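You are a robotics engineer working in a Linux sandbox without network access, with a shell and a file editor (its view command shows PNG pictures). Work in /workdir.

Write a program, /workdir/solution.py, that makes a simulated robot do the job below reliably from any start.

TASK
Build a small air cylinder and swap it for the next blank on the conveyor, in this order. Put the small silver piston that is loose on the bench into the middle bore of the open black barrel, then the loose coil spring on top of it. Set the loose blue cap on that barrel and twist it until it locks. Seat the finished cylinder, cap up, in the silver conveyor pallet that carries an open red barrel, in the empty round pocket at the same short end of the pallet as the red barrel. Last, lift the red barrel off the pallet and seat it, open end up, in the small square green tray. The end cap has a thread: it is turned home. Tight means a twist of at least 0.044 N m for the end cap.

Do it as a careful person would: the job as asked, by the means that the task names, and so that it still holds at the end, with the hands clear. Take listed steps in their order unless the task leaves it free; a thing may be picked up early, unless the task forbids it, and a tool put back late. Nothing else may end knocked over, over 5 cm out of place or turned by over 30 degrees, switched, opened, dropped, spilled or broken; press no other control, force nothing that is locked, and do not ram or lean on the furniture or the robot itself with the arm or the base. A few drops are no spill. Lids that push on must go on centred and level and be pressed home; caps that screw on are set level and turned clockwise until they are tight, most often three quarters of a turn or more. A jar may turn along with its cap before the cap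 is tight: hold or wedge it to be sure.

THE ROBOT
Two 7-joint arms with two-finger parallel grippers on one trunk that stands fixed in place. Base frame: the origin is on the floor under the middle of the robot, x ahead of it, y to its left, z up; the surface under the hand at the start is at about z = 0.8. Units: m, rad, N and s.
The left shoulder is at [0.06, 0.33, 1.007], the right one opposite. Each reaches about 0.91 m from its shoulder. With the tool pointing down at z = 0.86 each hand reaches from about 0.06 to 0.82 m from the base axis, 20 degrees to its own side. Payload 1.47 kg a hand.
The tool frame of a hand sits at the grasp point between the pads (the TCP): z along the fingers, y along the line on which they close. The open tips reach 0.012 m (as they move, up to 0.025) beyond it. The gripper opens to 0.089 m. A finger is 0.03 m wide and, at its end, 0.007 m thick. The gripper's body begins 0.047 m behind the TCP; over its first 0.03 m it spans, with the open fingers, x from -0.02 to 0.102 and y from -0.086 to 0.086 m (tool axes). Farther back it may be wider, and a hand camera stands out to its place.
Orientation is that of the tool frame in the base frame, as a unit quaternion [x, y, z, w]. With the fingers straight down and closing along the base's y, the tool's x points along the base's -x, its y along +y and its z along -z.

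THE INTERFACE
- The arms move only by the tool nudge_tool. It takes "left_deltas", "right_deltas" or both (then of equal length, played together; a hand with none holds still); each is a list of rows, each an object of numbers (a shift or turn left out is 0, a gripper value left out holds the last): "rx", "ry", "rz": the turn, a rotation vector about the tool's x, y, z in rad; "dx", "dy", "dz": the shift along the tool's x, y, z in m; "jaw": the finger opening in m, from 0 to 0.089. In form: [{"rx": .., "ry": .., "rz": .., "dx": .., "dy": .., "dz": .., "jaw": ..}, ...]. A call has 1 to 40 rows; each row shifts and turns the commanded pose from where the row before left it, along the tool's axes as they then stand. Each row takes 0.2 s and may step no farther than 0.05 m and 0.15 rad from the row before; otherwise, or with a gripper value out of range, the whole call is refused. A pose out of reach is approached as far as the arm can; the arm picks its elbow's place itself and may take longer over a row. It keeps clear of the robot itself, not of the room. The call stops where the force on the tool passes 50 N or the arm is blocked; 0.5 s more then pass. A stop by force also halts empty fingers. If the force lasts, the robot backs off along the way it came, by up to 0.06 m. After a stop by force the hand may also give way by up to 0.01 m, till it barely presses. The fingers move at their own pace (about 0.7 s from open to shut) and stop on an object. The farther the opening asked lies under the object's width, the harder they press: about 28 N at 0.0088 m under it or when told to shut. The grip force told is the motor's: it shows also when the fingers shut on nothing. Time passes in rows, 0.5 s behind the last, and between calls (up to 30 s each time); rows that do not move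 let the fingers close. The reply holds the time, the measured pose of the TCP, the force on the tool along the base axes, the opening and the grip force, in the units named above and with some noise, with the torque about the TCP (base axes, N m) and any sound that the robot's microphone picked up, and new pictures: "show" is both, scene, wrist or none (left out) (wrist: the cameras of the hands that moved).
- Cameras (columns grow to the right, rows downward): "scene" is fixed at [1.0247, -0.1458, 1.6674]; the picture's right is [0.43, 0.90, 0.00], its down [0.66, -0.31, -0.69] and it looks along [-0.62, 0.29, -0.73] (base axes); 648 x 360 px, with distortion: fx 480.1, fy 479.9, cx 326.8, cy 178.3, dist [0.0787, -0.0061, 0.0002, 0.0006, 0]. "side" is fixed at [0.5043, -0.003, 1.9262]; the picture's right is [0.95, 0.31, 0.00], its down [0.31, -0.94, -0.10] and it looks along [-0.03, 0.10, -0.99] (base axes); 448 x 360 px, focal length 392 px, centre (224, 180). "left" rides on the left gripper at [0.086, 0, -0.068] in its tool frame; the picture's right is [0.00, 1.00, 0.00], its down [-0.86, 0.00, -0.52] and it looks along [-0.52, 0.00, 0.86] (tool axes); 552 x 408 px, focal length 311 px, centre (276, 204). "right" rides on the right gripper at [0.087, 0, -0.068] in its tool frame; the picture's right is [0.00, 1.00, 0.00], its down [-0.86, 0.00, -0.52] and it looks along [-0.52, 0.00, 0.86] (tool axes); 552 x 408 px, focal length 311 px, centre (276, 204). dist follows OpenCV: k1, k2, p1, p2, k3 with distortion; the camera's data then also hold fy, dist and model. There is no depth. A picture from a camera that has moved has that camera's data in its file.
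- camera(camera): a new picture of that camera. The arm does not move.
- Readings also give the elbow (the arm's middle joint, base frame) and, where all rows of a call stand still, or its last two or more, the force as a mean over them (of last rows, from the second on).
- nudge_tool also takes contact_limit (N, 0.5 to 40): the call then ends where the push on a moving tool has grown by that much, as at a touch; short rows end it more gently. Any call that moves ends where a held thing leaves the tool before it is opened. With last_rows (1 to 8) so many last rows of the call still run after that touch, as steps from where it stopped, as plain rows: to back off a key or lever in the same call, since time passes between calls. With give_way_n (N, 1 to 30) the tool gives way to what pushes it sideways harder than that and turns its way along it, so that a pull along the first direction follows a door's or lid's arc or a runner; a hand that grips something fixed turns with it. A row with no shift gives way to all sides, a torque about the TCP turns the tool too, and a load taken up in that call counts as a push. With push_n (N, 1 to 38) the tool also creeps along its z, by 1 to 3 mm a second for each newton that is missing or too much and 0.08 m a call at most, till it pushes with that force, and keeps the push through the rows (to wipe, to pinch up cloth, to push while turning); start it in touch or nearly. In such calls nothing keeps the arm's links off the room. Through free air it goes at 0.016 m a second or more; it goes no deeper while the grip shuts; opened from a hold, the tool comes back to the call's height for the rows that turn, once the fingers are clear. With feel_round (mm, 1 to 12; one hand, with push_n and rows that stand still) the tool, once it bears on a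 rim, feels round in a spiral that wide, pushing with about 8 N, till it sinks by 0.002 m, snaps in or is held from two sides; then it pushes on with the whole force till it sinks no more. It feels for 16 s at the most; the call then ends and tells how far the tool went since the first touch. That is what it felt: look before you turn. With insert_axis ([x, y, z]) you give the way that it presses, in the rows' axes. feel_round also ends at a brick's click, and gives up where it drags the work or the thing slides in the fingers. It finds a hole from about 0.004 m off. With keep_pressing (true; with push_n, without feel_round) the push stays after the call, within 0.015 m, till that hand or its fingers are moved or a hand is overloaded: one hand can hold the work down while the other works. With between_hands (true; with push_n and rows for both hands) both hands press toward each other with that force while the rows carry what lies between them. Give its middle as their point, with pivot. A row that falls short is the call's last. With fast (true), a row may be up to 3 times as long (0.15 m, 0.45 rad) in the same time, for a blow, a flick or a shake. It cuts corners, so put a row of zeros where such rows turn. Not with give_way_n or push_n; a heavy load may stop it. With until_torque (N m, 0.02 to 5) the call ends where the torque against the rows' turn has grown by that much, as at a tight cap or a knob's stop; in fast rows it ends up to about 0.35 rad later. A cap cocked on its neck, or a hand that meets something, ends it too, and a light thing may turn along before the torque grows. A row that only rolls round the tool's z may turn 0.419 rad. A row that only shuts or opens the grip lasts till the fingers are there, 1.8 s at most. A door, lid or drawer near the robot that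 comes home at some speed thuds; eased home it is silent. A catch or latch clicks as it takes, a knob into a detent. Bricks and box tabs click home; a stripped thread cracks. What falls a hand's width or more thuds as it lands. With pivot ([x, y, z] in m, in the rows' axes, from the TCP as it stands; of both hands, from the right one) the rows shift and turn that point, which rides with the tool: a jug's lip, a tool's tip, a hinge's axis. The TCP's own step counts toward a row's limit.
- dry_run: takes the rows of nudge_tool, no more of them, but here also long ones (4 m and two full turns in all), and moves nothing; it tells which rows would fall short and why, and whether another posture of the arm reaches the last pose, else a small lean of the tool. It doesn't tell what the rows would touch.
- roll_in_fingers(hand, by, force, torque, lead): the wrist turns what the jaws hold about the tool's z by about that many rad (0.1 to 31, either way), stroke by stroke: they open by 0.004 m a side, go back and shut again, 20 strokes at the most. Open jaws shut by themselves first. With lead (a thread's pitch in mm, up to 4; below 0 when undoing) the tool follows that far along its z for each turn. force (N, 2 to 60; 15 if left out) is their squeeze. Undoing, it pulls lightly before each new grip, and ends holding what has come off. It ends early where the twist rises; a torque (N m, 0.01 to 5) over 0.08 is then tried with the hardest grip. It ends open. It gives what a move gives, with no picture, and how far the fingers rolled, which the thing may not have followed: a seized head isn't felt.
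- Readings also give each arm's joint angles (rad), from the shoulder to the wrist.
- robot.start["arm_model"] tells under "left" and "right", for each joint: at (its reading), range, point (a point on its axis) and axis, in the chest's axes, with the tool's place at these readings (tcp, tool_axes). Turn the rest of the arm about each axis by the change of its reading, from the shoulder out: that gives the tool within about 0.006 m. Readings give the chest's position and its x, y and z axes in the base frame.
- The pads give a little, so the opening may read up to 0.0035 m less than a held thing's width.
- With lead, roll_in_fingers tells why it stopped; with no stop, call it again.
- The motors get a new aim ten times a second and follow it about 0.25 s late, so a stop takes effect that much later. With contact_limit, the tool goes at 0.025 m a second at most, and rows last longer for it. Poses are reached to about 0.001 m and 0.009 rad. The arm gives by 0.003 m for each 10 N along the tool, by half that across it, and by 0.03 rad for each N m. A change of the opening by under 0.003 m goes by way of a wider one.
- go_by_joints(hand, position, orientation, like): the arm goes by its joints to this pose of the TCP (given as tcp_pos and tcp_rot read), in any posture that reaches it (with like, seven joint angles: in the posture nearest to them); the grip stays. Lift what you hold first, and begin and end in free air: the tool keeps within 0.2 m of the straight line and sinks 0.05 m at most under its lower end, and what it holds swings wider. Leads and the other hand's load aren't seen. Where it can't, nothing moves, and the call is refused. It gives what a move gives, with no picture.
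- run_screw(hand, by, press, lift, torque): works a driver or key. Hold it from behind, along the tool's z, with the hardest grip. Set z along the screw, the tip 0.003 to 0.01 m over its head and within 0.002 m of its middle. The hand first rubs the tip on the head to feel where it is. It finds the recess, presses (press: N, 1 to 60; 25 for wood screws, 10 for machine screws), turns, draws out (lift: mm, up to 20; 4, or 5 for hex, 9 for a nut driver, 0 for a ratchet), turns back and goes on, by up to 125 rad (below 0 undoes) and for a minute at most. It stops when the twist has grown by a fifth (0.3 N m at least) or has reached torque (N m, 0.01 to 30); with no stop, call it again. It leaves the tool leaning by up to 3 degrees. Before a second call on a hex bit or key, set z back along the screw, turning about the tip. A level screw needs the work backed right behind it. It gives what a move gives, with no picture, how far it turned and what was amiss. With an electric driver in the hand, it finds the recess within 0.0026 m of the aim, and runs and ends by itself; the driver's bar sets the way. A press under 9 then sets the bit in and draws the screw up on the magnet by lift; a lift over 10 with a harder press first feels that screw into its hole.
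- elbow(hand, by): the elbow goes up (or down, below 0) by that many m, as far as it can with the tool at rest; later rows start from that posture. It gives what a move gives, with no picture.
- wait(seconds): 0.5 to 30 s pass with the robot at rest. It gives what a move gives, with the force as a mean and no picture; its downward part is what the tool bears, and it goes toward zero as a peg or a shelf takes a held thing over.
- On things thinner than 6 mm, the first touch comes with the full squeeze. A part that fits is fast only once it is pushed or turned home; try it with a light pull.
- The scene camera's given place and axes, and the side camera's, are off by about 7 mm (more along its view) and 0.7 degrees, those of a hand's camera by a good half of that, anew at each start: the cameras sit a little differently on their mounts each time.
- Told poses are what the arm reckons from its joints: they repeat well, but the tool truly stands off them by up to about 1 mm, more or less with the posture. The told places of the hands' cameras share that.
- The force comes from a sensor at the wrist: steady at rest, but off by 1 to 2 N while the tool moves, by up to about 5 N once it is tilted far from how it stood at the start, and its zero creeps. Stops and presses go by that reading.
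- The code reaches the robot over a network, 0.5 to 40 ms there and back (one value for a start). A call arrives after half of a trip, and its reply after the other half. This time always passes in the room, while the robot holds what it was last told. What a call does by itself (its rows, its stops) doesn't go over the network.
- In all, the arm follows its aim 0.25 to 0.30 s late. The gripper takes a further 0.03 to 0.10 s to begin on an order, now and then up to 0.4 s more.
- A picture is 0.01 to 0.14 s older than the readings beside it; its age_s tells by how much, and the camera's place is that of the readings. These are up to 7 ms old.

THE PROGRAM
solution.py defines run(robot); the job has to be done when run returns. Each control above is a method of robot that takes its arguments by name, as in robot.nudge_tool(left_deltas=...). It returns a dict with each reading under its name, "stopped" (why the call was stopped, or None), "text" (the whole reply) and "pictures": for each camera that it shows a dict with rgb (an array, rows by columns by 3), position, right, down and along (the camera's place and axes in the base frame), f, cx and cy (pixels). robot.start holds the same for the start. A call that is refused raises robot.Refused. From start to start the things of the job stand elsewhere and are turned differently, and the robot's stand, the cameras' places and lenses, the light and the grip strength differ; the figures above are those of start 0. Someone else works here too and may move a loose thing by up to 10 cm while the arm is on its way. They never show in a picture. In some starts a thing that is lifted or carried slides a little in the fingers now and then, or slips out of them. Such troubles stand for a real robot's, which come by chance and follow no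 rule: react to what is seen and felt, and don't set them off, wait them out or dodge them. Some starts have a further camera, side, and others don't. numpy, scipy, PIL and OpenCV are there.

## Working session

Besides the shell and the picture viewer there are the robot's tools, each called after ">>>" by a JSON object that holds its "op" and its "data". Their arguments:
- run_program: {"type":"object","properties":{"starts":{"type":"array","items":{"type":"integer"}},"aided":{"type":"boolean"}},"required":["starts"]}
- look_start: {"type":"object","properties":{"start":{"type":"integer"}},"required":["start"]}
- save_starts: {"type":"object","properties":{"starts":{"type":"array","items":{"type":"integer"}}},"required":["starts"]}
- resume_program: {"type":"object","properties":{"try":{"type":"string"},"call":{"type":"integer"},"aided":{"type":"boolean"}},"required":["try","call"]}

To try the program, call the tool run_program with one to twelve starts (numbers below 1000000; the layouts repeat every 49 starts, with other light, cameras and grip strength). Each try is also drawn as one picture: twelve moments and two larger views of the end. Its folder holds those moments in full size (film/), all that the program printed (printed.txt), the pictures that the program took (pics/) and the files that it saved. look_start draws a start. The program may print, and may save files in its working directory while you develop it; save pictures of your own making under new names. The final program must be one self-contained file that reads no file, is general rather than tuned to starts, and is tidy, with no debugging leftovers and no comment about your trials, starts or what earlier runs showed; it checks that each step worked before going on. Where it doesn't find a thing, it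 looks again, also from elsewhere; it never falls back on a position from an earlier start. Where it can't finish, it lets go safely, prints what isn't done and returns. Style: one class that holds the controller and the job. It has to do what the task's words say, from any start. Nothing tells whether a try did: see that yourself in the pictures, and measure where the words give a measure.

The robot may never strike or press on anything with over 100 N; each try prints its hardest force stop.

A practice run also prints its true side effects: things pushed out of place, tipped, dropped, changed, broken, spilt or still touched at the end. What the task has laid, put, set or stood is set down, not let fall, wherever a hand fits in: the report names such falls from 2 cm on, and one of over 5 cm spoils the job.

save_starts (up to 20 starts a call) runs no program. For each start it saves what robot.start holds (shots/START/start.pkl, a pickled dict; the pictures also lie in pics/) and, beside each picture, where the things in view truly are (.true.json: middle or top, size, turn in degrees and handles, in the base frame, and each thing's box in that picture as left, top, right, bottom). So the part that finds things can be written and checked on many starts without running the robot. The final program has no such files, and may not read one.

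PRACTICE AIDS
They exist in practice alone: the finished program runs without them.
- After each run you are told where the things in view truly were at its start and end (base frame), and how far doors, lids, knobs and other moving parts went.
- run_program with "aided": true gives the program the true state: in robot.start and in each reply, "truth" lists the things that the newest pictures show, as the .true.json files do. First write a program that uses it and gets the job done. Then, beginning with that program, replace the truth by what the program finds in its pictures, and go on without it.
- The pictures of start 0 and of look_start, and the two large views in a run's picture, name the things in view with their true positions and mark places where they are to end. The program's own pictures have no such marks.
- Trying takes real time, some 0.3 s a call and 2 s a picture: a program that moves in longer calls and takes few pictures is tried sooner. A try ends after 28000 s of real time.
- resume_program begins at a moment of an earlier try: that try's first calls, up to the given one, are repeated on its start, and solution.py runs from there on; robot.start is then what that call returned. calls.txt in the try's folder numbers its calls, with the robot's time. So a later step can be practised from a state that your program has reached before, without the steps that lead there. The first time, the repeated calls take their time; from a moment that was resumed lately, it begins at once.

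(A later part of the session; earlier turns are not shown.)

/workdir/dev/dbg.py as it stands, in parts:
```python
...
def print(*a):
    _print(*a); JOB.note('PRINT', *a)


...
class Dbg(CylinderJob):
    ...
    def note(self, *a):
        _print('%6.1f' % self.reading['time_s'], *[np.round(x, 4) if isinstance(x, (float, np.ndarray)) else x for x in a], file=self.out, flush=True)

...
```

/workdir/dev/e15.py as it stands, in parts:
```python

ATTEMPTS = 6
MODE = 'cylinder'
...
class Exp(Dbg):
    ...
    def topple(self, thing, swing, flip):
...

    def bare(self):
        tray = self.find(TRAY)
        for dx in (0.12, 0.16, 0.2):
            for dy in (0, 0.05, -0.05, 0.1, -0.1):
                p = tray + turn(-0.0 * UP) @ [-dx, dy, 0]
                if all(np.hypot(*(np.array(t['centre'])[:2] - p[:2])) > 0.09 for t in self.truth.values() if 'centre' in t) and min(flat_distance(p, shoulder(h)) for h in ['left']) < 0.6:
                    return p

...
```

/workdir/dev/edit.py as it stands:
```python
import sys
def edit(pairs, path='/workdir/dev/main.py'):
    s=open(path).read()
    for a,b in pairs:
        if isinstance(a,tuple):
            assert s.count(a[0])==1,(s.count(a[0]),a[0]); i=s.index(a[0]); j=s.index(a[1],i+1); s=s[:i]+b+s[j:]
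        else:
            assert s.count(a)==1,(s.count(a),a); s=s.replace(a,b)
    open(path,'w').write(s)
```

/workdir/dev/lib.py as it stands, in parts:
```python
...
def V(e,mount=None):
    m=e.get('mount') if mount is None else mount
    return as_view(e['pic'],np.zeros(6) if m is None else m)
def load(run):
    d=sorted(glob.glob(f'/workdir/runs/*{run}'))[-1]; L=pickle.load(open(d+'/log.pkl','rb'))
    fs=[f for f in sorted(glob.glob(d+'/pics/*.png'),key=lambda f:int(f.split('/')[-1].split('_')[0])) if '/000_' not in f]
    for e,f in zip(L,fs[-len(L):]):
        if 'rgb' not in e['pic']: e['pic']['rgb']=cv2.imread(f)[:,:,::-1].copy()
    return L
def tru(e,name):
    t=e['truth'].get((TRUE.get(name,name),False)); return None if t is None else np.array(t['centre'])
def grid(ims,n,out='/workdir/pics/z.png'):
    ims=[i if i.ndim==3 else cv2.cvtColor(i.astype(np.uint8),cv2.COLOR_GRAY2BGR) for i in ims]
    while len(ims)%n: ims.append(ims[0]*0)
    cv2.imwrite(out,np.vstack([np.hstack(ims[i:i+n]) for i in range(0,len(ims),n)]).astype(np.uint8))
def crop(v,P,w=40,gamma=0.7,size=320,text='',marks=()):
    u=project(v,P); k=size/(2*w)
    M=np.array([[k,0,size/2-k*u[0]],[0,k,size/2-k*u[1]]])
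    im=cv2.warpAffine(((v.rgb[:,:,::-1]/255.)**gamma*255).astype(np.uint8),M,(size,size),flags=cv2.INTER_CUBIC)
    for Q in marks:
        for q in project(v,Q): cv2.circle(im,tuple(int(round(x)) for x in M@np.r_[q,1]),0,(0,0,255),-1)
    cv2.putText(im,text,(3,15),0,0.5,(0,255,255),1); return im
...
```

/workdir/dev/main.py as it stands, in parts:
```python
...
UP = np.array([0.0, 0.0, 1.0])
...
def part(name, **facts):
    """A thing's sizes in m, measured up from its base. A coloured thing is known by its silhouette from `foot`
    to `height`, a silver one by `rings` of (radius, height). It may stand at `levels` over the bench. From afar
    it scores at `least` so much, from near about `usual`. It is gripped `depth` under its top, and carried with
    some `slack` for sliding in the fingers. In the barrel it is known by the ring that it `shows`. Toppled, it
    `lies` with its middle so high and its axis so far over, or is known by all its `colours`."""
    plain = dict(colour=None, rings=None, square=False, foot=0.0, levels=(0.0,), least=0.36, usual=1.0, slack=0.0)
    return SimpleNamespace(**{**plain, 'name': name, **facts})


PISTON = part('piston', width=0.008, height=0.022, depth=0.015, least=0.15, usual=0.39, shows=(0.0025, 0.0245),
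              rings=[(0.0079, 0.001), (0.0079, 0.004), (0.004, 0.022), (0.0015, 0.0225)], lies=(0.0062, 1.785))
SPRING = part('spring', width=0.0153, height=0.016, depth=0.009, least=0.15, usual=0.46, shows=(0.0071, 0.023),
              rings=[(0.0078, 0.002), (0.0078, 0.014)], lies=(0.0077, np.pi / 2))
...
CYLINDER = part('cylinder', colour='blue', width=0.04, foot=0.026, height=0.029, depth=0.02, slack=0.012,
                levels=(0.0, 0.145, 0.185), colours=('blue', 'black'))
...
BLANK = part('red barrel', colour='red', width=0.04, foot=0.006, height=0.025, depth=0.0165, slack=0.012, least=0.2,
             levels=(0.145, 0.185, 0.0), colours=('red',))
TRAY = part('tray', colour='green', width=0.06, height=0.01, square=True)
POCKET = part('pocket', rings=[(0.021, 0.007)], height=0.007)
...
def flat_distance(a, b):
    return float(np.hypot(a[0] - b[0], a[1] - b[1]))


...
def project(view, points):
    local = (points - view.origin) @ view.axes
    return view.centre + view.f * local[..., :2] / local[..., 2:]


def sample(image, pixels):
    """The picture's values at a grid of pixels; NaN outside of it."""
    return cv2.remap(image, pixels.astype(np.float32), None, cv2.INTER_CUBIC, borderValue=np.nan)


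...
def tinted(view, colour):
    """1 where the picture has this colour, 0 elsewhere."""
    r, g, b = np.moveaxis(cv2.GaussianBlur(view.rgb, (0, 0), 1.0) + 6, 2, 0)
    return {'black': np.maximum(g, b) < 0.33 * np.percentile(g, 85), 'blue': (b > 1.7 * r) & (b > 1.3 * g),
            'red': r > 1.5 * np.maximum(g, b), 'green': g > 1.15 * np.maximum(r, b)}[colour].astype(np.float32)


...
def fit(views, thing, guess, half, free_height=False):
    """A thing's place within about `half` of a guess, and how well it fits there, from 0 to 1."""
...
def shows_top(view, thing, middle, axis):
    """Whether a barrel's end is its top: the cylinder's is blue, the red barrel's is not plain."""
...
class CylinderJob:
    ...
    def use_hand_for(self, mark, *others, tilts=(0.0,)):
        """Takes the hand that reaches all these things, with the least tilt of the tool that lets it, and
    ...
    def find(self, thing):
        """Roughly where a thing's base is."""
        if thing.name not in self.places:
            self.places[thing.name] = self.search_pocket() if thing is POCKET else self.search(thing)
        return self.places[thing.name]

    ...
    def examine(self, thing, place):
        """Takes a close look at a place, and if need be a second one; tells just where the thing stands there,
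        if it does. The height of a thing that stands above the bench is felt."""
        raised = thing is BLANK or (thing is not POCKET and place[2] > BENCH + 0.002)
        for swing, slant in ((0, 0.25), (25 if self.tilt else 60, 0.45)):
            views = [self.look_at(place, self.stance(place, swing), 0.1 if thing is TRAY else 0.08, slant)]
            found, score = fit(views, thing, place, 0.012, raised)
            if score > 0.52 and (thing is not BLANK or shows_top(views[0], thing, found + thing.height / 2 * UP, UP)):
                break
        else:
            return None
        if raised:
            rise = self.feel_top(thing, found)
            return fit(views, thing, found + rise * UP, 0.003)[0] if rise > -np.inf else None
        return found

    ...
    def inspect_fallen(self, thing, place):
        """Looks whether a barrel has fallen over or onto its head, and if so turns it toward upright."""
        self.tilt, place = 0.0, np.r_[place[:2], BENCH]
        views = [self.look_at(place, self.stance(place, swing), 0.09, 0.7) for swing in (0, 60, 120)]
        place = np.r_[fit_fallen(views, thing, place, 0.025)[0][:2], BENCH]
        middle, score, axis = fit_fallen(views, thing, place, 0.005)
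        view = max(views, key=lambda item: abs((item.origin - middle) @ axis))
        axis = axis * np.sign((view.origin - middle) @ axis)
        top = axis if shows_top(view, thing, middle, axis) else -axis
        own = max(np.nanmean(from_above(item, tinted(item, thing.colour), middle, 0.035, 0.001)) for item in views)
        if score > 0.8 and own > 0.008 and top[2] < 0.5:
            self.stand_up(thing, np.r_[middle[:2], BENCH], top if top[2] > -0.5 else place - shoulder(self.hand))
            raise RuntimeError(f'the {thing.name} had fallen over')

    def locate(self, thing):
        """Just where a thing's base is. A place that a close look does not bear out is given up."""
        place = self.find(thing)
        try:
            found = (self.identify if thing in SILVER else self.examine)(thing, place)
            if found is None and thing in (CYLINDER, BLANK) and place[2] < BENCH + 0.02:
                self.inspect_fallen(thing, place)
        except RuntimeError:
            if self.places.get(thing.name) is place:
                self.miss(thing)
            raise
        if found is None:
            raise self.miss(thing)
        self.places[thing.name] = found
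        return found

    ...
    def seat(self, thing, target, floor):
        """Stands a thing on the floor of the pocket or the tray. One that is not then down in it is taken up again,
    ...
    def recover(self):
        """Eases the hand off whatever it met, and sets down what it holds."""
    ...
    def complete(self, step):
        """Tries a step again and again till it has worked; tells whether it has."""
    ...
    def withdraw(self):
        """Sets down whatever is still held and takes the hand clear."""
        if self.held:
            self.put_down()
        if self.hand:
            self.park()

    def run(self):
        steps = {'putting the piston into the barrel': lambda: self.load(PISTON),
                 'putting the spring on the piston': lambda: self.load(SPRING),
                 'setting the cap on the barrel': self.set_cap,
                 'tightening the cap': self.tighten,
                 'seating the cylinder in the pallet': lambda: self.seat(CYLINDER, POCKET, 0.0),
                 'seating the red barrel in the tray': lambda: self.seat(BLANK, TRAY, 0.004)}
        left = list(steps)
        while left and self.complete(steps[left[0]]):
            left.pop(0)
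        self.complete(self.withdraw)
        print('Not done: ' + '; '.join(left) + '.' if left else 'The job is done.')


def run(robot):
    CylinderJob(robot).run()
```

>>> {"op": "run_program", "data": {"starts": [79,72,65,58], "aided": true}}

```text
start 79: the program ran to its end; ended at 775 s after 455 calls; force stops 0; side effects: none; picture: runs/040_start79/film.png
truly, at the start (base frame, m): small piston middle [0.35, -0.373, 0.811], turned -131.0 degrees; barrel black top [0.423, -0.066, 0.802], turned -102.0 degrees; coil spring middle [0.433, -0.188, 0.808], turned -32.0 degrees; narrow-bore barrel middle [0.423, -0.066, 0.812], turned -65.0 degrees; pallet 07 front left pocket top [0.711, 0.274, 0.965], turned -90.0 degrees; wide-bore barrel middle [0.711, 0.208, 0.977], turned -80.0 degrees; green sample tray top [0.51, -0.053, 0.804], turned -87.0 degrees; end cap middle [0.386, -0.2, 0.804], turned -90.0 degrees
truly, at the end (base frame, m): small piston middle [0.442, -0.069, 0.813], turned 3.0 degrees; barrel black top [0.442, -0.068, 0.802], turned 22.0 degrees; coil spring middle [0.442, -0.068, 0.815], turned 99.0 degrees; narrow-bore barrel middle [0.442, -0.068, 0.812], turned 59.0 degrees; pallet 07 front left pocket top [0.711, 0.274, 0.965], turned -90.0 degrees; wide-bore barrel middle [0.711, 0.208, 0.977], turned -80.0 degrees; green sample tray top [0.51, -0.053, 0.804], turned -87.0 degrees; end cap middle [0.442, -0.068, 0.825], turned -44.0 degrees; green sample tray middle [0.51, -0.053, 0.805], turned -87.0 degrees; relay module middle [0.556, -0.125, 0.821], turned -78.0 degrees; left data plug middle [0.714, 0.011, 0.856], turned -90.0 degrees; right data plug front screw middle [0.703, -0.345, 0.864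], turned to 0.0 degrees (shut 0.0, open 720.0); right data plug middle [0.727, -0.345, 0.856], turned -90.0 degrees; belt start button middle [0.555, -0.445, 0.854], slid to -0.0 (shut 0.0, open 0.003); left data cable middle [0.76, 0.008, 0.651]; main switch middle [0.622, -0.453, 0.861], turned to 90.0 degrees (shut 0.0, open 90.0)
truly, parts that move: breaker box door turns from 0 (shut) to 100 (open) degrees: 0 at the start, 0 to 0 on the way, 0 at the end; belt start button slides from 0 (shut) to 3 (open) mm: -0 at the start, -0 to -0 on the way, -0 at the end; right data plug front screw turns from 0 (shut) to 720 (open) degrees: 0 at the start, 0 to 0 on the way, 0 at the end; main switch turns from 0 (shut) to 90 (open) degrees: 90 at the start, 90 to 90 on the way, 90 at the end; belt stop button slides from 0 (shut) to 3 (open) mm: -0 at the start, -0 to -0 on the way, -0 at the end; right data plug back screw turns from 0 (shut) to 720 (open) degrees: 0 at the start, 0 to 0 on the way, 0 at the end; cap feed button slides from 0 (shut) to 3 (open) mm: -0 at the start, -0 to -0 on the way, -0 at the end; spring feed button slides from 0 (shut) to 3 (open) mm: -0 at the start, -0 to -0 on the way, -0 at the end
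Trouble: that is the spring, not the piston.
Trouble: the fingers missed the piston.
Trouble: the piston is not where it was seen.
Trouble: the cylinder had fallen over.
Trouble: the cylinder had fallen over.
Trouble: the cylinder had fallen over.

start 72: the program ran to its end; ended at 2406 s after 1472 calls; force stops 0; side effects: none; picture: runs/040_start72/film.png
truly, at the start (base frame, m): small piston middle [0.388, -0.245, 0.811], turned 144.0 degrees; barrel black top [0.272, 0.023, 0.802], turned 55.0 degrees; coil spring middle [0.343, -0.056, 0.808], turned 100.0 degrees; narrow-bore barrel middle [0.272, 0.023, 0.812], turned 92.0 degrees; pallet 07 front left pocket top [0.711, 0.274, 0.965], turned -90.0 degrees; wide-bore barrel middle [0.711, 0.208, 0.977], turned -80.0 degrees; green sample tray top [0.528, -0.121, 0.804], turned 2.0 degrees; end cap middle [0.43, -0.11, 0.804], turned -90.0 degrees; green sample tray middle [0.528, -0.121, 0.805], turned 2.0 degrees
truly, at the end (base frame, m): barrel black top [0.292, 0.028, 0.82], turned -94.0 degrees; narrow-bore barrel middle [0.282, 0.029, 0.82], turned 85.0 degrees; pallet 07 front left pocket top [0.711, 0.274, 0.965], turned -90.0 degrees; wide-bore barrel middle [0.711, 0.208, 0.977], turned -80.0 degrees; green sample tray top [0.528, -0.121, 0.804], turned 2.0 degrees; end cap middle [0.27, 0.03, 0.82], turned 86.0 degrees; circuit breaker middle [0.272, -0.08, 0.655], turned to 50.0 degrees (shut 0.0, open 50.0); breaker box door middle [0.261, -0.083, 0.65], turned to 0.0 degrees (shut 0.0, open 100.0); green sample tray middle [0.528, -0.121, 0.805], turned 2.0 degrees; relay module middle [0.6, -0.035, 0.821], turned -78.0 degrees; cap feed button middle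 [0.555, -0.541, 0.854], slid to -0.0 (shut 0.0, open 0.003); spring feed button middle [0.555, -0.589, 0.854], slid to -0.0 (shut 0.0, open 0.003); belt stop button middle [0.555, -0.493, 0.854], slid to -0.0 (shut 0.0, open 0.003); belt start button middle [0.555, -0.445, 0.854], slid to -0.0 (shut 0.0, open 0.003)
truly, parts that move: circuit breaker turns from 0 (shut) to 50 (open) degrees: 50 at the start, 50 to 50 on the way, 50 at the end; breaker box door turns from 0 (shut) to 100 (open) degrees: 0 at the start, 0 to 0 on the way, 0 at the end; left data plug front screw turns from 0 (shut) to 720 (open) degrees: 0 at the start, 0 to 0 on the way, 0 at the end; belt start button slides from 0 (shut) to 3 (open) mm: -0 at the start, -0 to -0 on the way, -0 at the end; right data plug front screw turns from 0 (shut) to 720 (open) degrees: 0 at the start, 0 to 0 on the way, 0 at the end; belt stop button slides from 0 (shut) to 3 (open) mm: -0 at the start, -0 to -0 on the way, -0 at the end; main switch turns from 0 (shut) to 90 (open) degrees: 90 at the start, 90 to 90 on the way, 90 at the end; cap feed button slides from 0 (shut) to 3 (open) mm: -0 at the start, -0 to -0 on the way, -0 at the end
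Trouble: that is the spring, not the piston.
Trouble: the piston is not where it was seen.
Trouble: the cylinder is not where it was seen.
Trouble: the cylinder is not where it was seen.
Trouble: the cylinder is nowhere to be seen.
Trouble: the cylinder is not where it was seen.
Trouble: the cylinder is not where it was seen.
Trouble: the cylinder is nowhere to be seen.
Trouble: the cylinder is not where it was seen.
Trouble: the cylinder is nowhere to be seen.
Trouble: the cylinder is not where it was seen.
Trouble: the cylinder is not where it was seen.
Trouble: the cylinder is nowhere to be seen.
Trouble: the cylinder is not where it was seen.
Trouble: the cylinder is nowhere to be seen.
Trouble: the cylinder is not where it was seen.
Trouble: the cylinder is not where it was seen.
Trouble: the cylinder is nowhere to be seen.
Trouble: the cylinder is not where it was seen.
Trouble: the cylinder is not where it was seen.

start 65: the program ran to its end; ended at 508 s after 294 calls; force stops 0; side effects: none; picture: runs/040_start65/film.png
truly, at the start (base frame, m): small piston middle [0.312, 0.255, 0.811], turned 172.0 degrees; barrel black top [0.337, 0.32, 0.802], turned 56.0 degrees; coil spring middle [0.396, 0.293, 0.808], turned 5.0 degrees; narrow-bore barrel middle [0.337, 0.32, 0.812], turned 93.0 degrees; pallet 07 front left pocket top [0.344, 0.732, 0.965], turned -45.0 degrees; wide-bore barrel middle [0.391, 0.685, 0.977], turned -35.0 degrees; green sample tray top [0.392, 0.434, 0.804], turned 103.0 degrees; left data plug front screw middle [0.516, 0.531, 0.864], turned to 0.0 degrees (shut 0.0, open 720.0); workpiece pallet middle [0.407, 0.748, 0.951], turned -45.0 degrees; left data plug back screw middle [0.549, 0.565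, 0.864], turned to 0.0 degrees (shut 0.0, open 720.0); left data plug middle [0.532, 0.548, 0.856], turned -45.0 degrees; relay module middle [0.493, 0.426, 0.821], turned -33.0 degrees; green sample tray middle [0.392, 0.434, 0.805], turned 103.0 degrees; end cap middle [0.426, 0.253, 0.804], turned -45.0 degrees
truly, at the end (base frame, m): small piston middle [0.346, 0.326, 0.815], turned 43.0 degrees; barrel black top [0.346, 0.326, 0.826], turned 178.0 degrees; narrow-bore barrel middle [0.346, 0.326, 0.816], turned 141.0 degrees; pallet 07 front left pocket top [0.344, 0.732, 0.965], turned -45.0 degrees; wide-bore barrel middle [0.391, 0.685, 0.977], turned -35.0 degrees; green sample tray top [0.392, 0.434, 0.804], turned 103.0 degrees; end cap middle [0.346, 0.326, 0.804], turned -94.0 degrees; green sample tray middle [0.392, 0.434, 0.805], turned 103.0 degrees; relay module middle [0.493, 0.426, 0.821], turned -33.0 degrees; left data plug front screw middle [0.516, 0.531, 0.864], turned to 0.0 degrees (shut 0.0, open 720.0); left data plug middle [0.532, 0.548, 0.856], turned -45.0 degrees; left data plug back screw middle [0.549, 0.565, 0.864], turned to 0.0 degrees (shut 0.0, open 720.0); left data cable middle [0.567, 0.578, 0.651]; workpiece pallet middle [0.407, 0.748, 0.951], turned -45.0 degrees
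truly, parts that move: left data plug front screw turns from 0 (shut) to 720 (open) degrees: 0 at the start, 0 to 0 on the way, 0 at the end; left data plug back screw turns from 0 (shut) to 720 (open) degrees: 0 at the start, 0 to 0 on the way, 0 at the end; breaker box door turns from 0 (shut) to 100 (open) degrees: 0 at the start, 0 to 0 on the way, 0 at the end; belt start button slides from 0 (shut) to 3 (open) mm: -0 at the start, -0 to -0 on the way, -0 at the end; right data plug front screw turns from 0 (shut) to 720 (open) degrees: 0 at the start, 0 to 0 on the way, 0 at the end; main switch turns from 0 (shut) to 90 (open) degrees: 90 at the start, 90 to 90 on the way, 90 at the end

start 58: the program ran to its end; ended at 663 s after 373 calls; force stops 0; side effects: none; picture: runs/040_start58/film.png
truly, at the start (base frame, m): small piston middle [0.319, -0.275, 0.811], turned 99.0 degrees; barrel black top [0.32, 0.017, 0.802], turned -125.0 degrees; coil spring middle [0.468, -0.252, 0.808], turned 9.0 degrees; narrow-bore barrel middle [0.32, 0.017, 0.812], turned -88.0 degrees; pallet 07 front left pocket top [0.711, 0.274, 0.965], turned -90.0 degrees; wide-bore barrel middle [0.711, 0.208, 0.977], turned -80.0 degrees; green sample tray top [0.566, -0.061, 0.804], turned -53.0 degrees
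truly, at the end (base frame, m): small piston middle [0.333, 0.014, 0.813], turned -91.0 degrees; barrel black top [0.333, 0.014, 0.802], turned -17.0 degrees; coil spring middle [0.333, 0.014, 0.815], turned -173.0 degrees; narrow-bore barrel middle [0.333, 0.014, 0.812], turned 20.0 degrees; pallet 07 front left pocket top [0.711, 0.274, 0.965], turned -90.0 degrees; wide-bore barrel middle [0.711, 0.208, 0.977], turned -80.0 degrees; green sample tray top [0.566, -0.061, 0.804], turned -53.0 degrees; end cap middle [0.333, 0.014, 0.825], turned 9.0 degrees; green sample tray middle [0.566, -0.061, 0.805], turned -53.0 degrees; relay module middle [0.639, -0.125, 0.821], turned -78.0 degrees; left data plug front screw middle [0.69, 0.011, 0.864], turned to 0.0 degrees (shut 0.0, open 720.0); left data plug middle [0.714, 0.011, 0.856], turned -90.0 degrees; left data plug back screw middle [0.738, 0.011, 0.864], turned to 0.0 degrees (shut 0.0, open 720.0); left data cable middle [0.76, 0.008, 0.651]
truly, parts that move: circuit breaker turns from 0 (shut) to 50 (open) degrees: 50 at the start, 50 to 50 on the way, 50 at the end; breaker box door turns from 0 (shut) to 100 (open) degrees: 0 at the start, 0 to 0 on the way, 0 at the end; belt start button slides from 0 (shut) to 3 (open) mm: -0 at the start, -0 to -0 on the way, -0 at the end; belt stop button slides from 0 (shut) to 3 (open) mm: -0 at the start, -0 to -0 on the way, -0 at the end; left data plug front screw turns from 0 (shut) to 720 (open) degrees: 0 at the start, 0 to 0 on the way, 0 at the end; left data plug back screw turns from 0 (shut) to 720 (open) degrees: 0 at the start, 0 to 0 on the way, 0 at the end; main switch turns from 0 (shut) to 90 (open) degrees: 90 at the start, 90 to 90 on the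 way, 90 at the end; cap feed button slides from 0 (shut) to 3 (open) mm: -0 at the start, -0 to -0 on the way, -0 at the end
Trouble: the cylinder had fallen over.
Trouble: the cylinder had fallen over.
Trouble: the cylinder had fallen over.
```

```bash
cd /workdir; for s in 79 58 65 72; do echo "== $s"; awk '/TOPPL/{p=1} p' runs/040_start$s/say.txt | grep -v ' look \|SLIDE\|overview of\|PECK\|set down\|  top \|STEP' | cut -c1-150 | head -42; done
```

```text
== 79
 464.0 TOPPLED cylinder 233.1379 False
 466.0       NOW small piston [0.436, -0.062, 0.819] tilt 95 was [0.429, -0.062, 0.813]
 466.0       NOW coil spring [0.433, -0.061, 0.819] tilt 90 was [0.429, -0.062, 0.815]
 466.0       NOW narrow-bore barrel [0.437, -0.062, 0.82] tilt 90 was [0.429, -0.063, 0.812]
 466.0       NOW end cap [0.425, -0.059, 0.82] tilt 90 was [0.429, -0.063, 0.825]
 469.6    found cylinder [ 0.4352 -0.0651  0.8   ] off [-1.8 -3.1] tilt 90
 478.0    located cylinder None [('cylinder', 0.24), ('cylinder', 0.17)]
 485.8    fallen [ 0.4362 -0.0611  0.82  ] 0.888 [-0.9781  0.2079  0.    ] own [0.275, 0.094, 0.058]
 485.8    fallen [ 0.4362 -0.0611  0.82  ] 0.896 [-0.9781  0.2079  0.    ] own [0.275, 0.094, 0.058]
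 485.8    face True 1.0 0.1452
 485.8    stand up cylinder [ 0.4362 -0.0611  0.8   ] 168.0 off [-0.8  0.9] tilt 90 yaw -108.0
 510.0 PRINT Trouble: the cylinder had fallen over.
 515.5       NOW coil spring [0.44, -0.063, 0.819] tilt 90 was [0.433, -0.061, 0.819]
 515.5       NOW end cap [0.447, -0.067, 0.82] tilt 90 was [0.425, -0.059, 0.82]
 518.1    located cylinder None [('cylinder', 0.18), ('cylinder', 0.12)]
 525.9    fallen [ 0.439  -0.0621  0.82  ] 0.87 [-0.848   0.5299  0.    ] own [0.059, 0.066, 0.155]
 525.9    fallen [ 0.439  -0.0621  0.82  ] 0.868 [-0.8829  0.4695  0.    ] own [0.059, 0.066, 0.155]
 525.9    face False 0.0 0.0831
 525.9    stand up cylinder [ 0.439  -0.0621  0.8   ] -28.0 off [ 3.  -2.1] tilt 90 yaw 56.0
 554.0 PRINT Trouble: the cylinder had fallen over.
 558.3       NOW small piston [0.446, -0.064, 0.813] tilt 0 was [0.438, -0.061, 0.819]
 558.3       NOW coil spring [0.445, -0.064, 0.815] tilt 0 was [0.44, -0.063, 0.819]
 558.3       NOW narrow-bore barrel [0.446, -0.064, 0.812] tilt 0 was [0.436, -0.06, 0.82]
 558.3       NOW end cap [0.446, -0.064, 0.825] tilt 0 was [0.447, -0.067, 0.82]
 558.3    located cylinder [ 0.4461 -0.0642  0.8   ] [('cylinder', 1.0)] off [ 0.1 -0.2] tilt 0
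 558.3 RESULT True
 560.4    located cylinder [ 0.4462 -0.0642  0.8   ] [('cylinder', 1.0)] off [ 0.2 -0.2] tilt 0
 560.4    roomiest 120 [0.17, 0.22, 0.23, 0.19, 0.1, 0.09]
 571.3 PICKED cylinder call 356 right [0.4463, -0.0651, 0.853] F [-0.1, 0.1, -0.1] jaw 0.0399 21.2 
 585.8       NOW small piston [0.428, -0.063, 0.813] tilt 0 was [0.446, -0.064, 0.813]
 585.8       NOW coil spring [0.428, -0.064, 0.815] tilt 0 was [0.445, -0.064, 0.815]
 585.8       NOW narrow-bore barrel [0.428, -0.063, 0.812] tilt 0 was [0.446, -0.064, 0.812]
 585.8       NOW end cap [0.428, -0.063, 0.825] tilt 0 was [0.446, -0.064, 0.825]
 585.8    located cylinder [ 0.4281 -0.0635  0.8   ] [('cylinder', 1.0)] off [ 0.1 -0.5] tilt 0
 651.8 TOPPLED cylinder 245.8835 True
 653.8       NOW small piston [0.441, -0.069, 0.815] tilt 174 was [0.428, -0.063, 0.813]
 653.8       NOW coil spring [0.442, -0.069, 0.812] tilt 180 was [0.428, -0.064, 0.815]
 653.8       NOW narrow-bore barrel [0.441, -0.069, 0.816] tilt 180 was [0.428, -0.063, 0.812]
 653.8       NOW end cap [0.441, -0.069, 0.804] tilt 180 was [0.428, -0.063, 0.825]
 657.4    found cylinder [ 0.4414 -0.0696  0.8   ] off [ 0.4 -0.6] tilt 180
 663.1    located cylinder [ 0.4412 -0.0694  0.8   ] [('cylinder', 0.61)] off [ 0.2 -0.4] tilt 180
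 663.1 RESULT True
== 58
 362.3 TOPPLED cylinder 203.4621 False
 365.8       NOW small piston [0.326, 0.027, 0.819] tilt 95 was [0.323, 0.021, 0.813]
 365.8       NOW coil spring [0.324, 0.025, 0.819] tilt 90 was [0.322, 0.021, 0.815]
 365.8       NOW narrow-bore barrel [0.328, 0.028, 0.82] tilt 90 was [0.323, 0.021, 0.812]
 365.8       NOW end cap [0.317, 0.022, 0.82] tilt 90 was [0.323, 0.021, 0.825]
 369.5    found cylinder [0.3259 0.0239 0.8   ] off [-2.1 -4.1] tilt 90
 376.8    located cylinder None [('cylinder', 0.33), ('cylinder', 0.21)]
 384.7    fallen [0.3249 0.0259 0.82  ] 0.91 [0.9135 0.4067 0.    ] own [0.194, 0.063, 0.06]
 384.7    fallen [0.3249 0.0259 0.82  ] 0.91 [0.9135 0.4067 0.    ] own [0.194, 0.063, 0.06]
 384.7    face False 0.0 0.0689
 384.7    stand up cylinder [0.3249 0.0259 0.8   ] -156.0 off [-3.1 -2.1] tilt 90 yaw -61.0
 407.9 PRINT Trouble: the cylinder had fallen over.
 411.6       NOW narrow-bore barrel [0.323, 0.027, 0.82] tilt 90 was [0.328, 0.028, 0.82]
 411.6       NOW end cap [0.335, 0.023, 0.82] tilt 90 was [0.317, 0.022, 0.82]
 414.3    located cylinder None [('cylinder', 0.32), ('cylinder', 0.18)]
 423.3    fallen [0.3252 0.0256 0.82  ] 0.857 [-0.9613  0.2756  0.    ] own [0.04, 0.06, 0.144]
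 423.3    fallen [0.3252 0.0256 0.82  ] 0.854 [-0.9135  0.4067  0.    ] own [0.04, 0.06, 0.144]
 423.3    face False 0.0 0.0686
 423.3    stand up cylinder [0.3252 0.0256 0.8   ] -24.0 off [ 2.2 -1.4] tilt 90 yaw 73.0
 452.4 PRINT Trouble: the cylinder had fallen over.
 456.1       NOW small piston [0.332, 0.022, 0.813] tilt 0 was [0.324, 0.026, 0.819]
 456.1       NOW coil spring [0.332, 0.022, 0.815] tilt 0 was [0.327, 0.025, 0.819]
 456.1       NOW narrow-bore barrel [0.332, 0.022, 0.812] tilt 0 was [0.323, 0.027, 0.82]
 456.1       NOW end cap [0.332, 0.022, 0.825] tilt 0 was [0.335, 0.023, 0.82]
 456.1    located cylinder [0.3316 0.0223 0.8   ] [('cylinder', 1.0)] off [-0.4  0.3] tilt 0
 456.1 RESULT True
 457.4    located cylinder [0.3314 0.0224 0.8   ] [('cylinder', 1.0)] off [-0.6  0.4] tilt 0
 465.6 PICKED cylinder call 273 right [0.3313, 0.0227, 0.8543] F [0.4, 0.5, -0.5] jaw 0.04 26.6 
 477.4       NOW small piston [0.324, 0.021, 0.813] tilt 0 was [0.332, 0.022, 0.813]
 477.4       NOW coil spring [0.323, 0.021, 0.815] tilt 0 was [0.332, 0.022, 0.815]
 477.4       NOW narrow-bore barrel [0.323, 0.021, 0.812] tilt 0 was [0.332, 0.022, 0.812]
 477.4       NOW end cap [0.323, 0.021, 0.825] tilt 0 was [0.332, 0.022, 0.825]
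 477.4    located cylinder [0.3231 0.0211 0.8   ] [('cylinder', 1.0)] off [0.1 0.1] tilt 0
 544.1 TOPPLED cylinder 239.2826 True
 546.4       NOW small piston [0.336, 0.022, 0.815] tilt 174 was [0.324, 0.021, 0.813]
 546.4       NOW coil spring [0.336, 0.022, 0.812] tilt 180 was [0.323, 0.021, 0.815]
 546.4       NOW narrow-bore barrel [0.335, 0.022, 0.816] tilt 180 was [0.323, 0.021, 0.812]
 546.4       NOW end cap [0.335, 0.022, 0.804] tilt 180 was [0.323, 0.021, 0.825]
 550.0    found cylinder [0.3353 0.0214 0.8   ] off [ 0.3 -0.6] tilt 180
 554.6    located cylinder [0.3347 0.0215 0.8   ] [('cylinder', 1.0)] off [-0.3 -0.5] tilt 180
 554.6 RESULT True
 557.0    located cylinder [0.3346 0.0216 0.8   ] [('cylinder', 1.0)] off [-0.4 -0.4] tilt 180
== 65
 319.0 TOPPLE FAILED a pose is out of reach
 343.7    located cylinder [0.3398 0.3181 0.8   ] [('cylinder', 1.0)] off [-0.2  0.1] tilt 0
 343.7 RESULT True
 345.0    located cylinder [0.3401 0.3178 0.8   ] [('cylinder', 1.0)] off [ 0.1 -0.2] tilt 0
 353.4 PICKED cylinder call 218 left [0.3396, 0.3175, 0.8538] F [-0.2, -0.2, -0.9] jaw 0.0397 22.0 
 367.0    located cylinder [0.3407 0.3178 0.8   ] [('cylinder', 1.0)] off [-0.3 -0.2] tilt 0
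 428.0 TOPPLED cylinder 236.7403 True
 437.8       NOW small piston [0.349, 0.328, 0.815] tilt 174 was [0.341, 0.318, 0.813]
 437.8       NOW coil spring [0.348, 0.328, 0.812] tilt 180 was [0.34, 0.318, 0.815]
 437.8       NOW narrow-bore barrel [0.348, 0.327, 0.816] tilt 180 was [0.341, 0.318, 0.812]
 437.8       NOW end cap [0.348, 0.327, 0.804] tilt 180 was [0.341, 0.318, 0.825]
 441.4    found cylinder [0.3478 0.3263 0.8   ] off [-0.2 -0.7] tilt 180
 446.1    located cylinder [0.3477 0.3267 0.8   ] [('cylinder', 0.97)] off [-0.3 -0.3] tilt 180
 446.1 RESULT True
 447.4    located cylinder [0.3478 0.3266 0.8   ] [('cylinder', 1.0)] off [-0.2 -0.4] tilt 180
 455.8 PICKED cylinder call 265 left [0.3478, 0.3266, 0.8536] F [0.1, -0.3, -1.0] jaw 0.0399 22.1 
 467.8       NOW small piston [0.344, 0.319, 0.815] tilt 174 was [0.349, 0.328, 0.815]
 467.8       NOW coil spring [0.344, 0.319, 0.812] tilt 180 was [0.348, 0.328, 0.812]
 467.8       NOW narrow-bore barrel [0.343, 0.318, 0.816] tilt 180 was [0.348, 0.327, 0.816]
 467.8       NOW end cap [0.343, 0.318, 0.804] tilt 180 was [0.348, 0.327, 0.804]
 467.8    located cylinder [0.3432 0.3179 0.8   ] [('cylinder', 1.0)] off [ 0.2 -0.1] tilt 180
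 485.3 TOPPLE FAILED a pose is out of reach
 508.4       NOW small piston [0.346, 0.326, 0.815] tilt 175 was [0.344, 0.319, 0.815]
 508.4       NOW coil spring [0.345, 0.326, 0.812] tilt 180 was [0.344, 0.319, 0.812]
 508.4       NOW narrow-bore barrel [0.346, 0.326, 0.816] tilt 180 was [0.343, 0.318, 0.816]
 508.4       NOW end cap [0.346, 0.326, 0.804] tilt 180 was [0.343, 0.318, 0.804]
 508.4    located cylinder [0.3454 0.3259 0.8   ] [('cylinder', 1.0)] off [-0.6 -0.1] tilt 180
 508.4 RESULT True
== 72
 437.5 TOPPLED cylinder 243.7776 False
 439.6       NOW small piston [0.281, 0.029, 0.819] tilt 95 was [0.276, 0.031, 0.813]
 439.6       NOW coil spring [0.278, 0.029, 0.819] tilt 90 was [0.275, 0.031, 0.815]
 439.6       NOW narrow-bore barrel [0.282, 0.029, 0.82] tilt 90 was [0.275, 0.031, 0.812]
 439.6       NOW end cap [0.27, 0.03, 0.82] tilt 90 was [0.275, 0.031, 0.825]
 443.2    found cylinder [0.2815 0.0272 0.8   ] off [-0.5 -1.8] tilt 90
 451.5    located cylinder None [('cylinder', 0.36), ('cylinder', 0.28)]
 459.3    fallen [0.2785 0.0302 0.82  ] 0.709 [0.9976 0.0698 0.    ] own [0.259, 0.12, 0.079]
 459.3    fallen [0.2785 0.0302 0.82  ] 0.721 [1. 0. 0.] own [0.259, 0.12, 0.079]
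 459.3    face True 0.9998 0.1093
 459.3 PRINT Trouble: the cylinder is not where it was seen.
 470.7    found cylinder [0.2814 0.0266 0.8   ] off [-0.6 -2.4] tilt 90
 477.9    located cylinder None [('cylinder', 0.33), ('cylinder', 0.19)]
 485.7    fallen [0.2784 0.0306 0.82  ] 0.707 [0.9976 0.0698 0.    ] own [0.26, 0.119, 0.078]
 485.7    fallen [0.2784 0.0306 0.82  ] 0.717 [1. 0. 0.] own [0.26, 0.119, 0.078]
 485.7    face True 0.9992 0.1269
 485.7 PRINT Trouble: the cylinder is not where it was seen.
 736.0 PRINT Trouble: the cylinder is nowhere to be seen.
 746.2    found cylinder [0.2818 0.0365 0.8   ] off [-0.2  7.5] tilt 90
 759.2 mount [ 5.5  9.6  3.4 72.5  0.7 26.9] [0.2782 0.0328 0.8   ] 0.1889
 759.2 PRINT Trouble: the cylinder is not where it was seen.
 768.9    found cylinder [0.2818 0.0368 0.8   ] off [-0.2  7.8] tilt 90
 781.4 mount [ -7.5   4.6  13.5  44.6  74.2 -43.4] [0.2791 0.0302 0.8   ] 0.1667
 781.4 PRINT Trouble: the cylinder is not where it was seen.
1030.7 PRINT Trouble: the cylinder is nowhere to be seen.
1030.7 RESULT False
1040.8    found cylinder [0.282  0.0367 0.8   ] off [-0.   7.7] tilt 90
1056.0 mount [ 17.8  -3.3 -30.   -0.2 -49.1   0.1] [0.2681 0.0367 0.8   ] 0.1278
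1056.0 TOPPLE FAILED the cylinder is not where it was seen
1065.7    found cylinder [0.282  0.0367 0.8   ] off [-0.   7.7] tilt 90
1078.7 mount [  9.2  -4.9 -28.7 -51.9  -0.3  -0.3] [0.2761 0.0363 0.8   ] 0.1528
1078.7 PRINT Trouble: the cylinder is not where it was seen.
1353.3 PRINT Trouble: the cylinder is nowhere to be seen.
1363.5    found cylinder [0.2816 0.036  0.8   ] off [-0.4  7. ] tilt 90
1375.7 mount [ 3.7 -6.1 11.1  4.2 16.7 -0.2] [0.2806 0.0252 0.8   ] 0.2167
1375.7 PRINT Trouble: the cylinder is not where it was seen.
1386.0    found cylinder [0.2822 0.036  0.8   ] off [0.2 7. ] tilt 90
1400.1 mount [ 6.2 -0.  -0.9 -0.4  4.2 -0. ] [0.2689 0.0336 0.8   ] 0.1111
1400.1 PRINT Trouble: the cylinder is not where it was seen.
1672.8 PRINT Trouble: the cylinder is nowhere to be seen.
1683.1    found cylinder [0.282  0.0361 0.8   ] off [-0.   7.1] tilt 90
1695.4 mount [ 0.8 -6.4  8.6  0.1 20.6 -0.8] [0.2806 0.027  0.8   ] 0.1722
```

```bash
cd /workdir/dev; cat > t.py <<'EOF'
from lib import *
ims=[]
for run in ('040_start72','040_start58'):
    L=load(run)
    idx=[i for i,e in enumerate(L) if e['tag'].startswith('inspect_fallen')][:3]
    for i in idx:
        v=V(L[i]); P=tru(L[i],'cylinder')
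        ims.append(crop(v,P,w=90,size=300,text=str(i)))
    for i in idx:
        v=V(L[i]); P=tru(L[i],'cylinder')
        m=np.max([tinted(v,c) for c in CYLINDER.colours],0)
        v.rgb=np.dstack([m*255]*3); ims.append(crop(v,P,w=90,size=300))
grid(ims,3)
vals=[]
for d in sorted(glob.glob('/workdir/runs/03[3-7]_*')):
    L=load(d.split('/')[-1])
    for i,e in enumerate(L):
        if e['tag'].startswith('examine'):
            cap=tru(e,'cap'); b=tru(e,'cylinder')
            if cap is None or b is None or flat_distance(cap,b)>0.006: continue
            v=V(e); px=project(v,cap)
            if not(100<px[0]<450 and 50<px[1]<350) or np.linalg.norm(v.origin-cap)>0.22: continue
            face = np.mgrid[-0.011:0.011:15j, -0.011:0.011:15j].T @ np.linalg.svd([UP])[2][1:]
            vals.append((float(np.mean(sample(tinted(v,'blue'),project(v,cap+0.004*UP+face)))),d.split('/')[-1],i,e['tag']))
vals.sort(); print(len(vals)); print(vals[:12])
EOF
python t.py
```

```text
Traceback (most recent call last):
  File "/workdir/dev/t.py", line 16, in <module>
    L=load(d.split('/')[-1])
  File "/workdir/dev/lib.py", line 10, in load
    d=sorted(glob.glob(f'/workdir/runs/*{run}'))[-1]; L=pickle.load(open(d+'/log.pkl','rb'))
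                                                                    ~~~~^^^^^^^^^^^^^^^^^^^
FileNotFoundError: [Errno 2] No such file or directory: '/workdir/runs/033_start22/log.pkl'
```

View /workdir/pics/z.png

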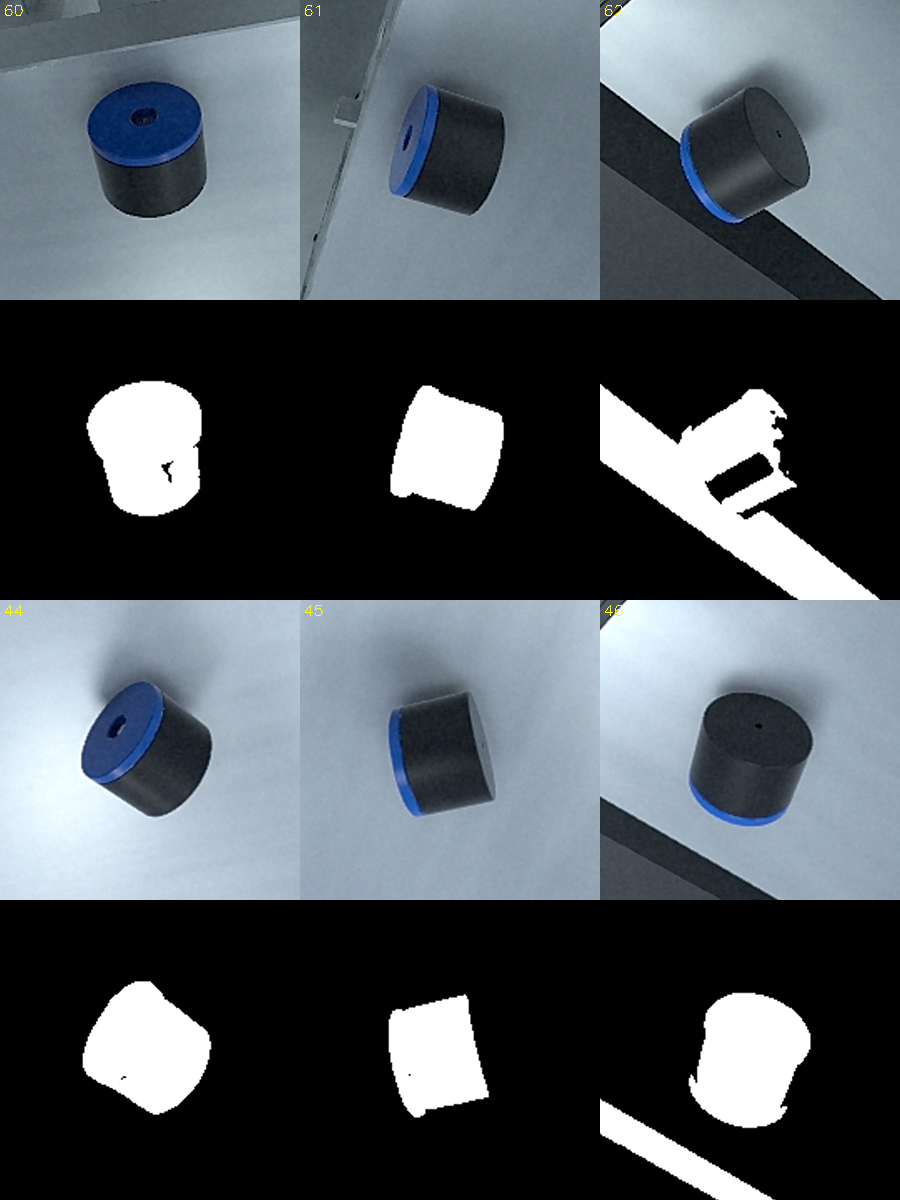

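```bash
cd /workdir/dev; cat > t.py <<'EOF'
from lib import *
import os
vals=[]; opens=[]
for d in sorted(glob.glob('/workdir/runs/03[0-7]_*')):
    if not os.path.exists(d+'/log.pkl'): continue
    L=load(d.split('/')[-1])
    for i,e in enumerate(L):
        if e['tag'].startswith('examine'):
            cap=tru(e,'cap'); b=tru(e,'cylinder')
            if cap is None or b is None: continue
            v=V(e); px=project(v,b)
            if not(100<px[0]<450 and 50<px[1]<350) or np.linalg.norm(v.origin-b)>0.22: continue
            if flat_distance(cap,b)>0.006:
                if len(opens)<400 and i%3==0:
                    base=b-0.0125*UP; opens.append((round(fit([v],CYLINDER,base,0.012)[1],2),d.split('/')[-1],i))
                continue
            face = np.mgrid[-0.011:0.011:15j, -0.011:0.011:15j].T @ np.linalg.svd([UP])[2][1:]
            vals.append((round(float(np.mean(sample(tinted(v,'blue'),project(v,cap+0.004*UP+face)))),2),d.split('/')[-1],i,e['tag']))
vals.sort(); print(len(vals)); print(vals[:12])
opens.sort(reverse=True); print(len(opens),opens[:10], np.median([o[0] for o in opens]))
EOF
python t.py
```

```text
333
[(0.18, '030_start42', 63, 'examine<locate<pick'), (0.21, '030_start11', 49, 'examine<locate<pick'), (0.28, '030_start18', 49, 'examine<locate<pick'), (0.28, '030_start26', 49, 'examine<locate<pick'), (0.34, '030_start36', 49, 'examine<locate<pick'), (0.91, '030_start11', 32, 'examine<locate<tighten'), (0.91, '032_start29', 48, 'examine<locate<pick'), (0.91, '034_start31', 60, 'examine<locate<tighten'), (0.91, '034_start31', 65, 'examine<locate<pick'), (0.91, '035_start37', 45, 'examine<locate<tighten'), (0.91, '035_start37', 46, 'examine<locate<tighten'), (0.91, '035_start49', 38, 'examine<locate<tighten')]
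152 [(1.0, '037_start73', 24), (1.0, '037_start73', 15), (1.0, '037_start66', 15), (1.0, '037_start64', 24), (1.0, '037_start64', 15), (1.0, '036_start59', 24), (1.0, '036_start58', 33), (1.0, '036_start58', 18), (1.0, '035_start49', 15), (1.0, '035_start47', 24)] 0.89
```

```bash
cd /workdir/dev; cat > t.py <<'EOF'
from lib import *
ims=[]
for run,i in (('030_start42',63),('030_start11',49),('030_start36',49)):
    L=load(run); v=V(L[i]); ims.append(crop(v,tru(L[i],'cap'),w=160,size=300,text=run))
grid(ims,3)
EOF
python t.py
cat > /tmp/e.py <<'EOF'
from edit import edit
edit([
('''            if score > 0.52 and (thing is not BLANK or shows_top(views[0], thing, found + thing.height / 2 * UP, UP)):
''','''            if score > 0.52 and (not thing.colours or shows_top(views[0], thing, found + thing.height / 2 * UP, UP)):
'''),
('''    plain = dict(colour=None, rings=None, square=False, foot=0.0, levels=(0.0,), least=0.36, usual=1.0, slack=0.0)
''','''    plain = dict(colour=None, colours=(), rings=None, square=False, foot=0.0, levels=(0.0,), least=0.36, usual=1.0,
                 slack=0.0)
'''),
("if found is None and thing in (CYLINDER, BLANK) and place[2]","if found is None and thing.colours and place[2]"),
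("if score > 0.8 and own","if score > 0.6 and own"),
],'main.py')
EOF
PYTHONPATH=. python /tmp/e.py
```

```text
(no output)
```

View /workdir/pics/z.png

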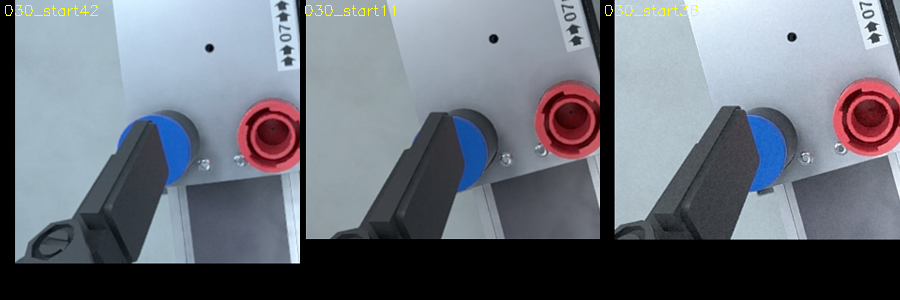

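```bash
cd /workdir/dev; python - <<'EOF'
s=open('e15.py').read()
a=s.index("    def bare(self)"); b=s.index("def run(robot)")
s=s[:a]+'''    def run(self):
        rng = np.random.RandomState(int(abs(self.reading['left_tcp_pos'][0]) * 1e4))
        for step in (lambda: self.load(PISTON), lambda: self.load(SPRING), self.set_cap, self.tighten):
            self.complete(step)
        self.home = self.find(CYLINDER)
        for thing, self.mark, step in ((CYLINDER, CYLINDER, lambda: self.seat(CYLINDER, POCKET, 0.0)), (BLANK, TRAY, lambda: self.seat(BLANK, TRAY, 0.004))):
            flip = rng.rand() < 0.6
            swing = rng.uniform(230, 260) if flip else rng.uniform(170, 280)
            self.attempt = 0
            for _ in range(2):
                try:
                    self.use_hand_for(self.mark, BLANK, tilts=(0.0, 0.54, 0.75))
                    self.topple(thing, swing, flip)
                    break
                except RuntimeError as e:
                    self.note('TOPPLE FAILED', e); self.recover(); swing = 250
            self.note('RESULT', self.complete(step))
        self.withdraw()


'''+s[b:]
s=s.replace("ATTEMPTS = 6","ATTEMPTS = 8")
open('e15.py','w').write(s)
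EOF
cat main.py dbg.py e15.py > ../solution.py; python -m py_compile ../solution.py
```

```text
(no output)
```

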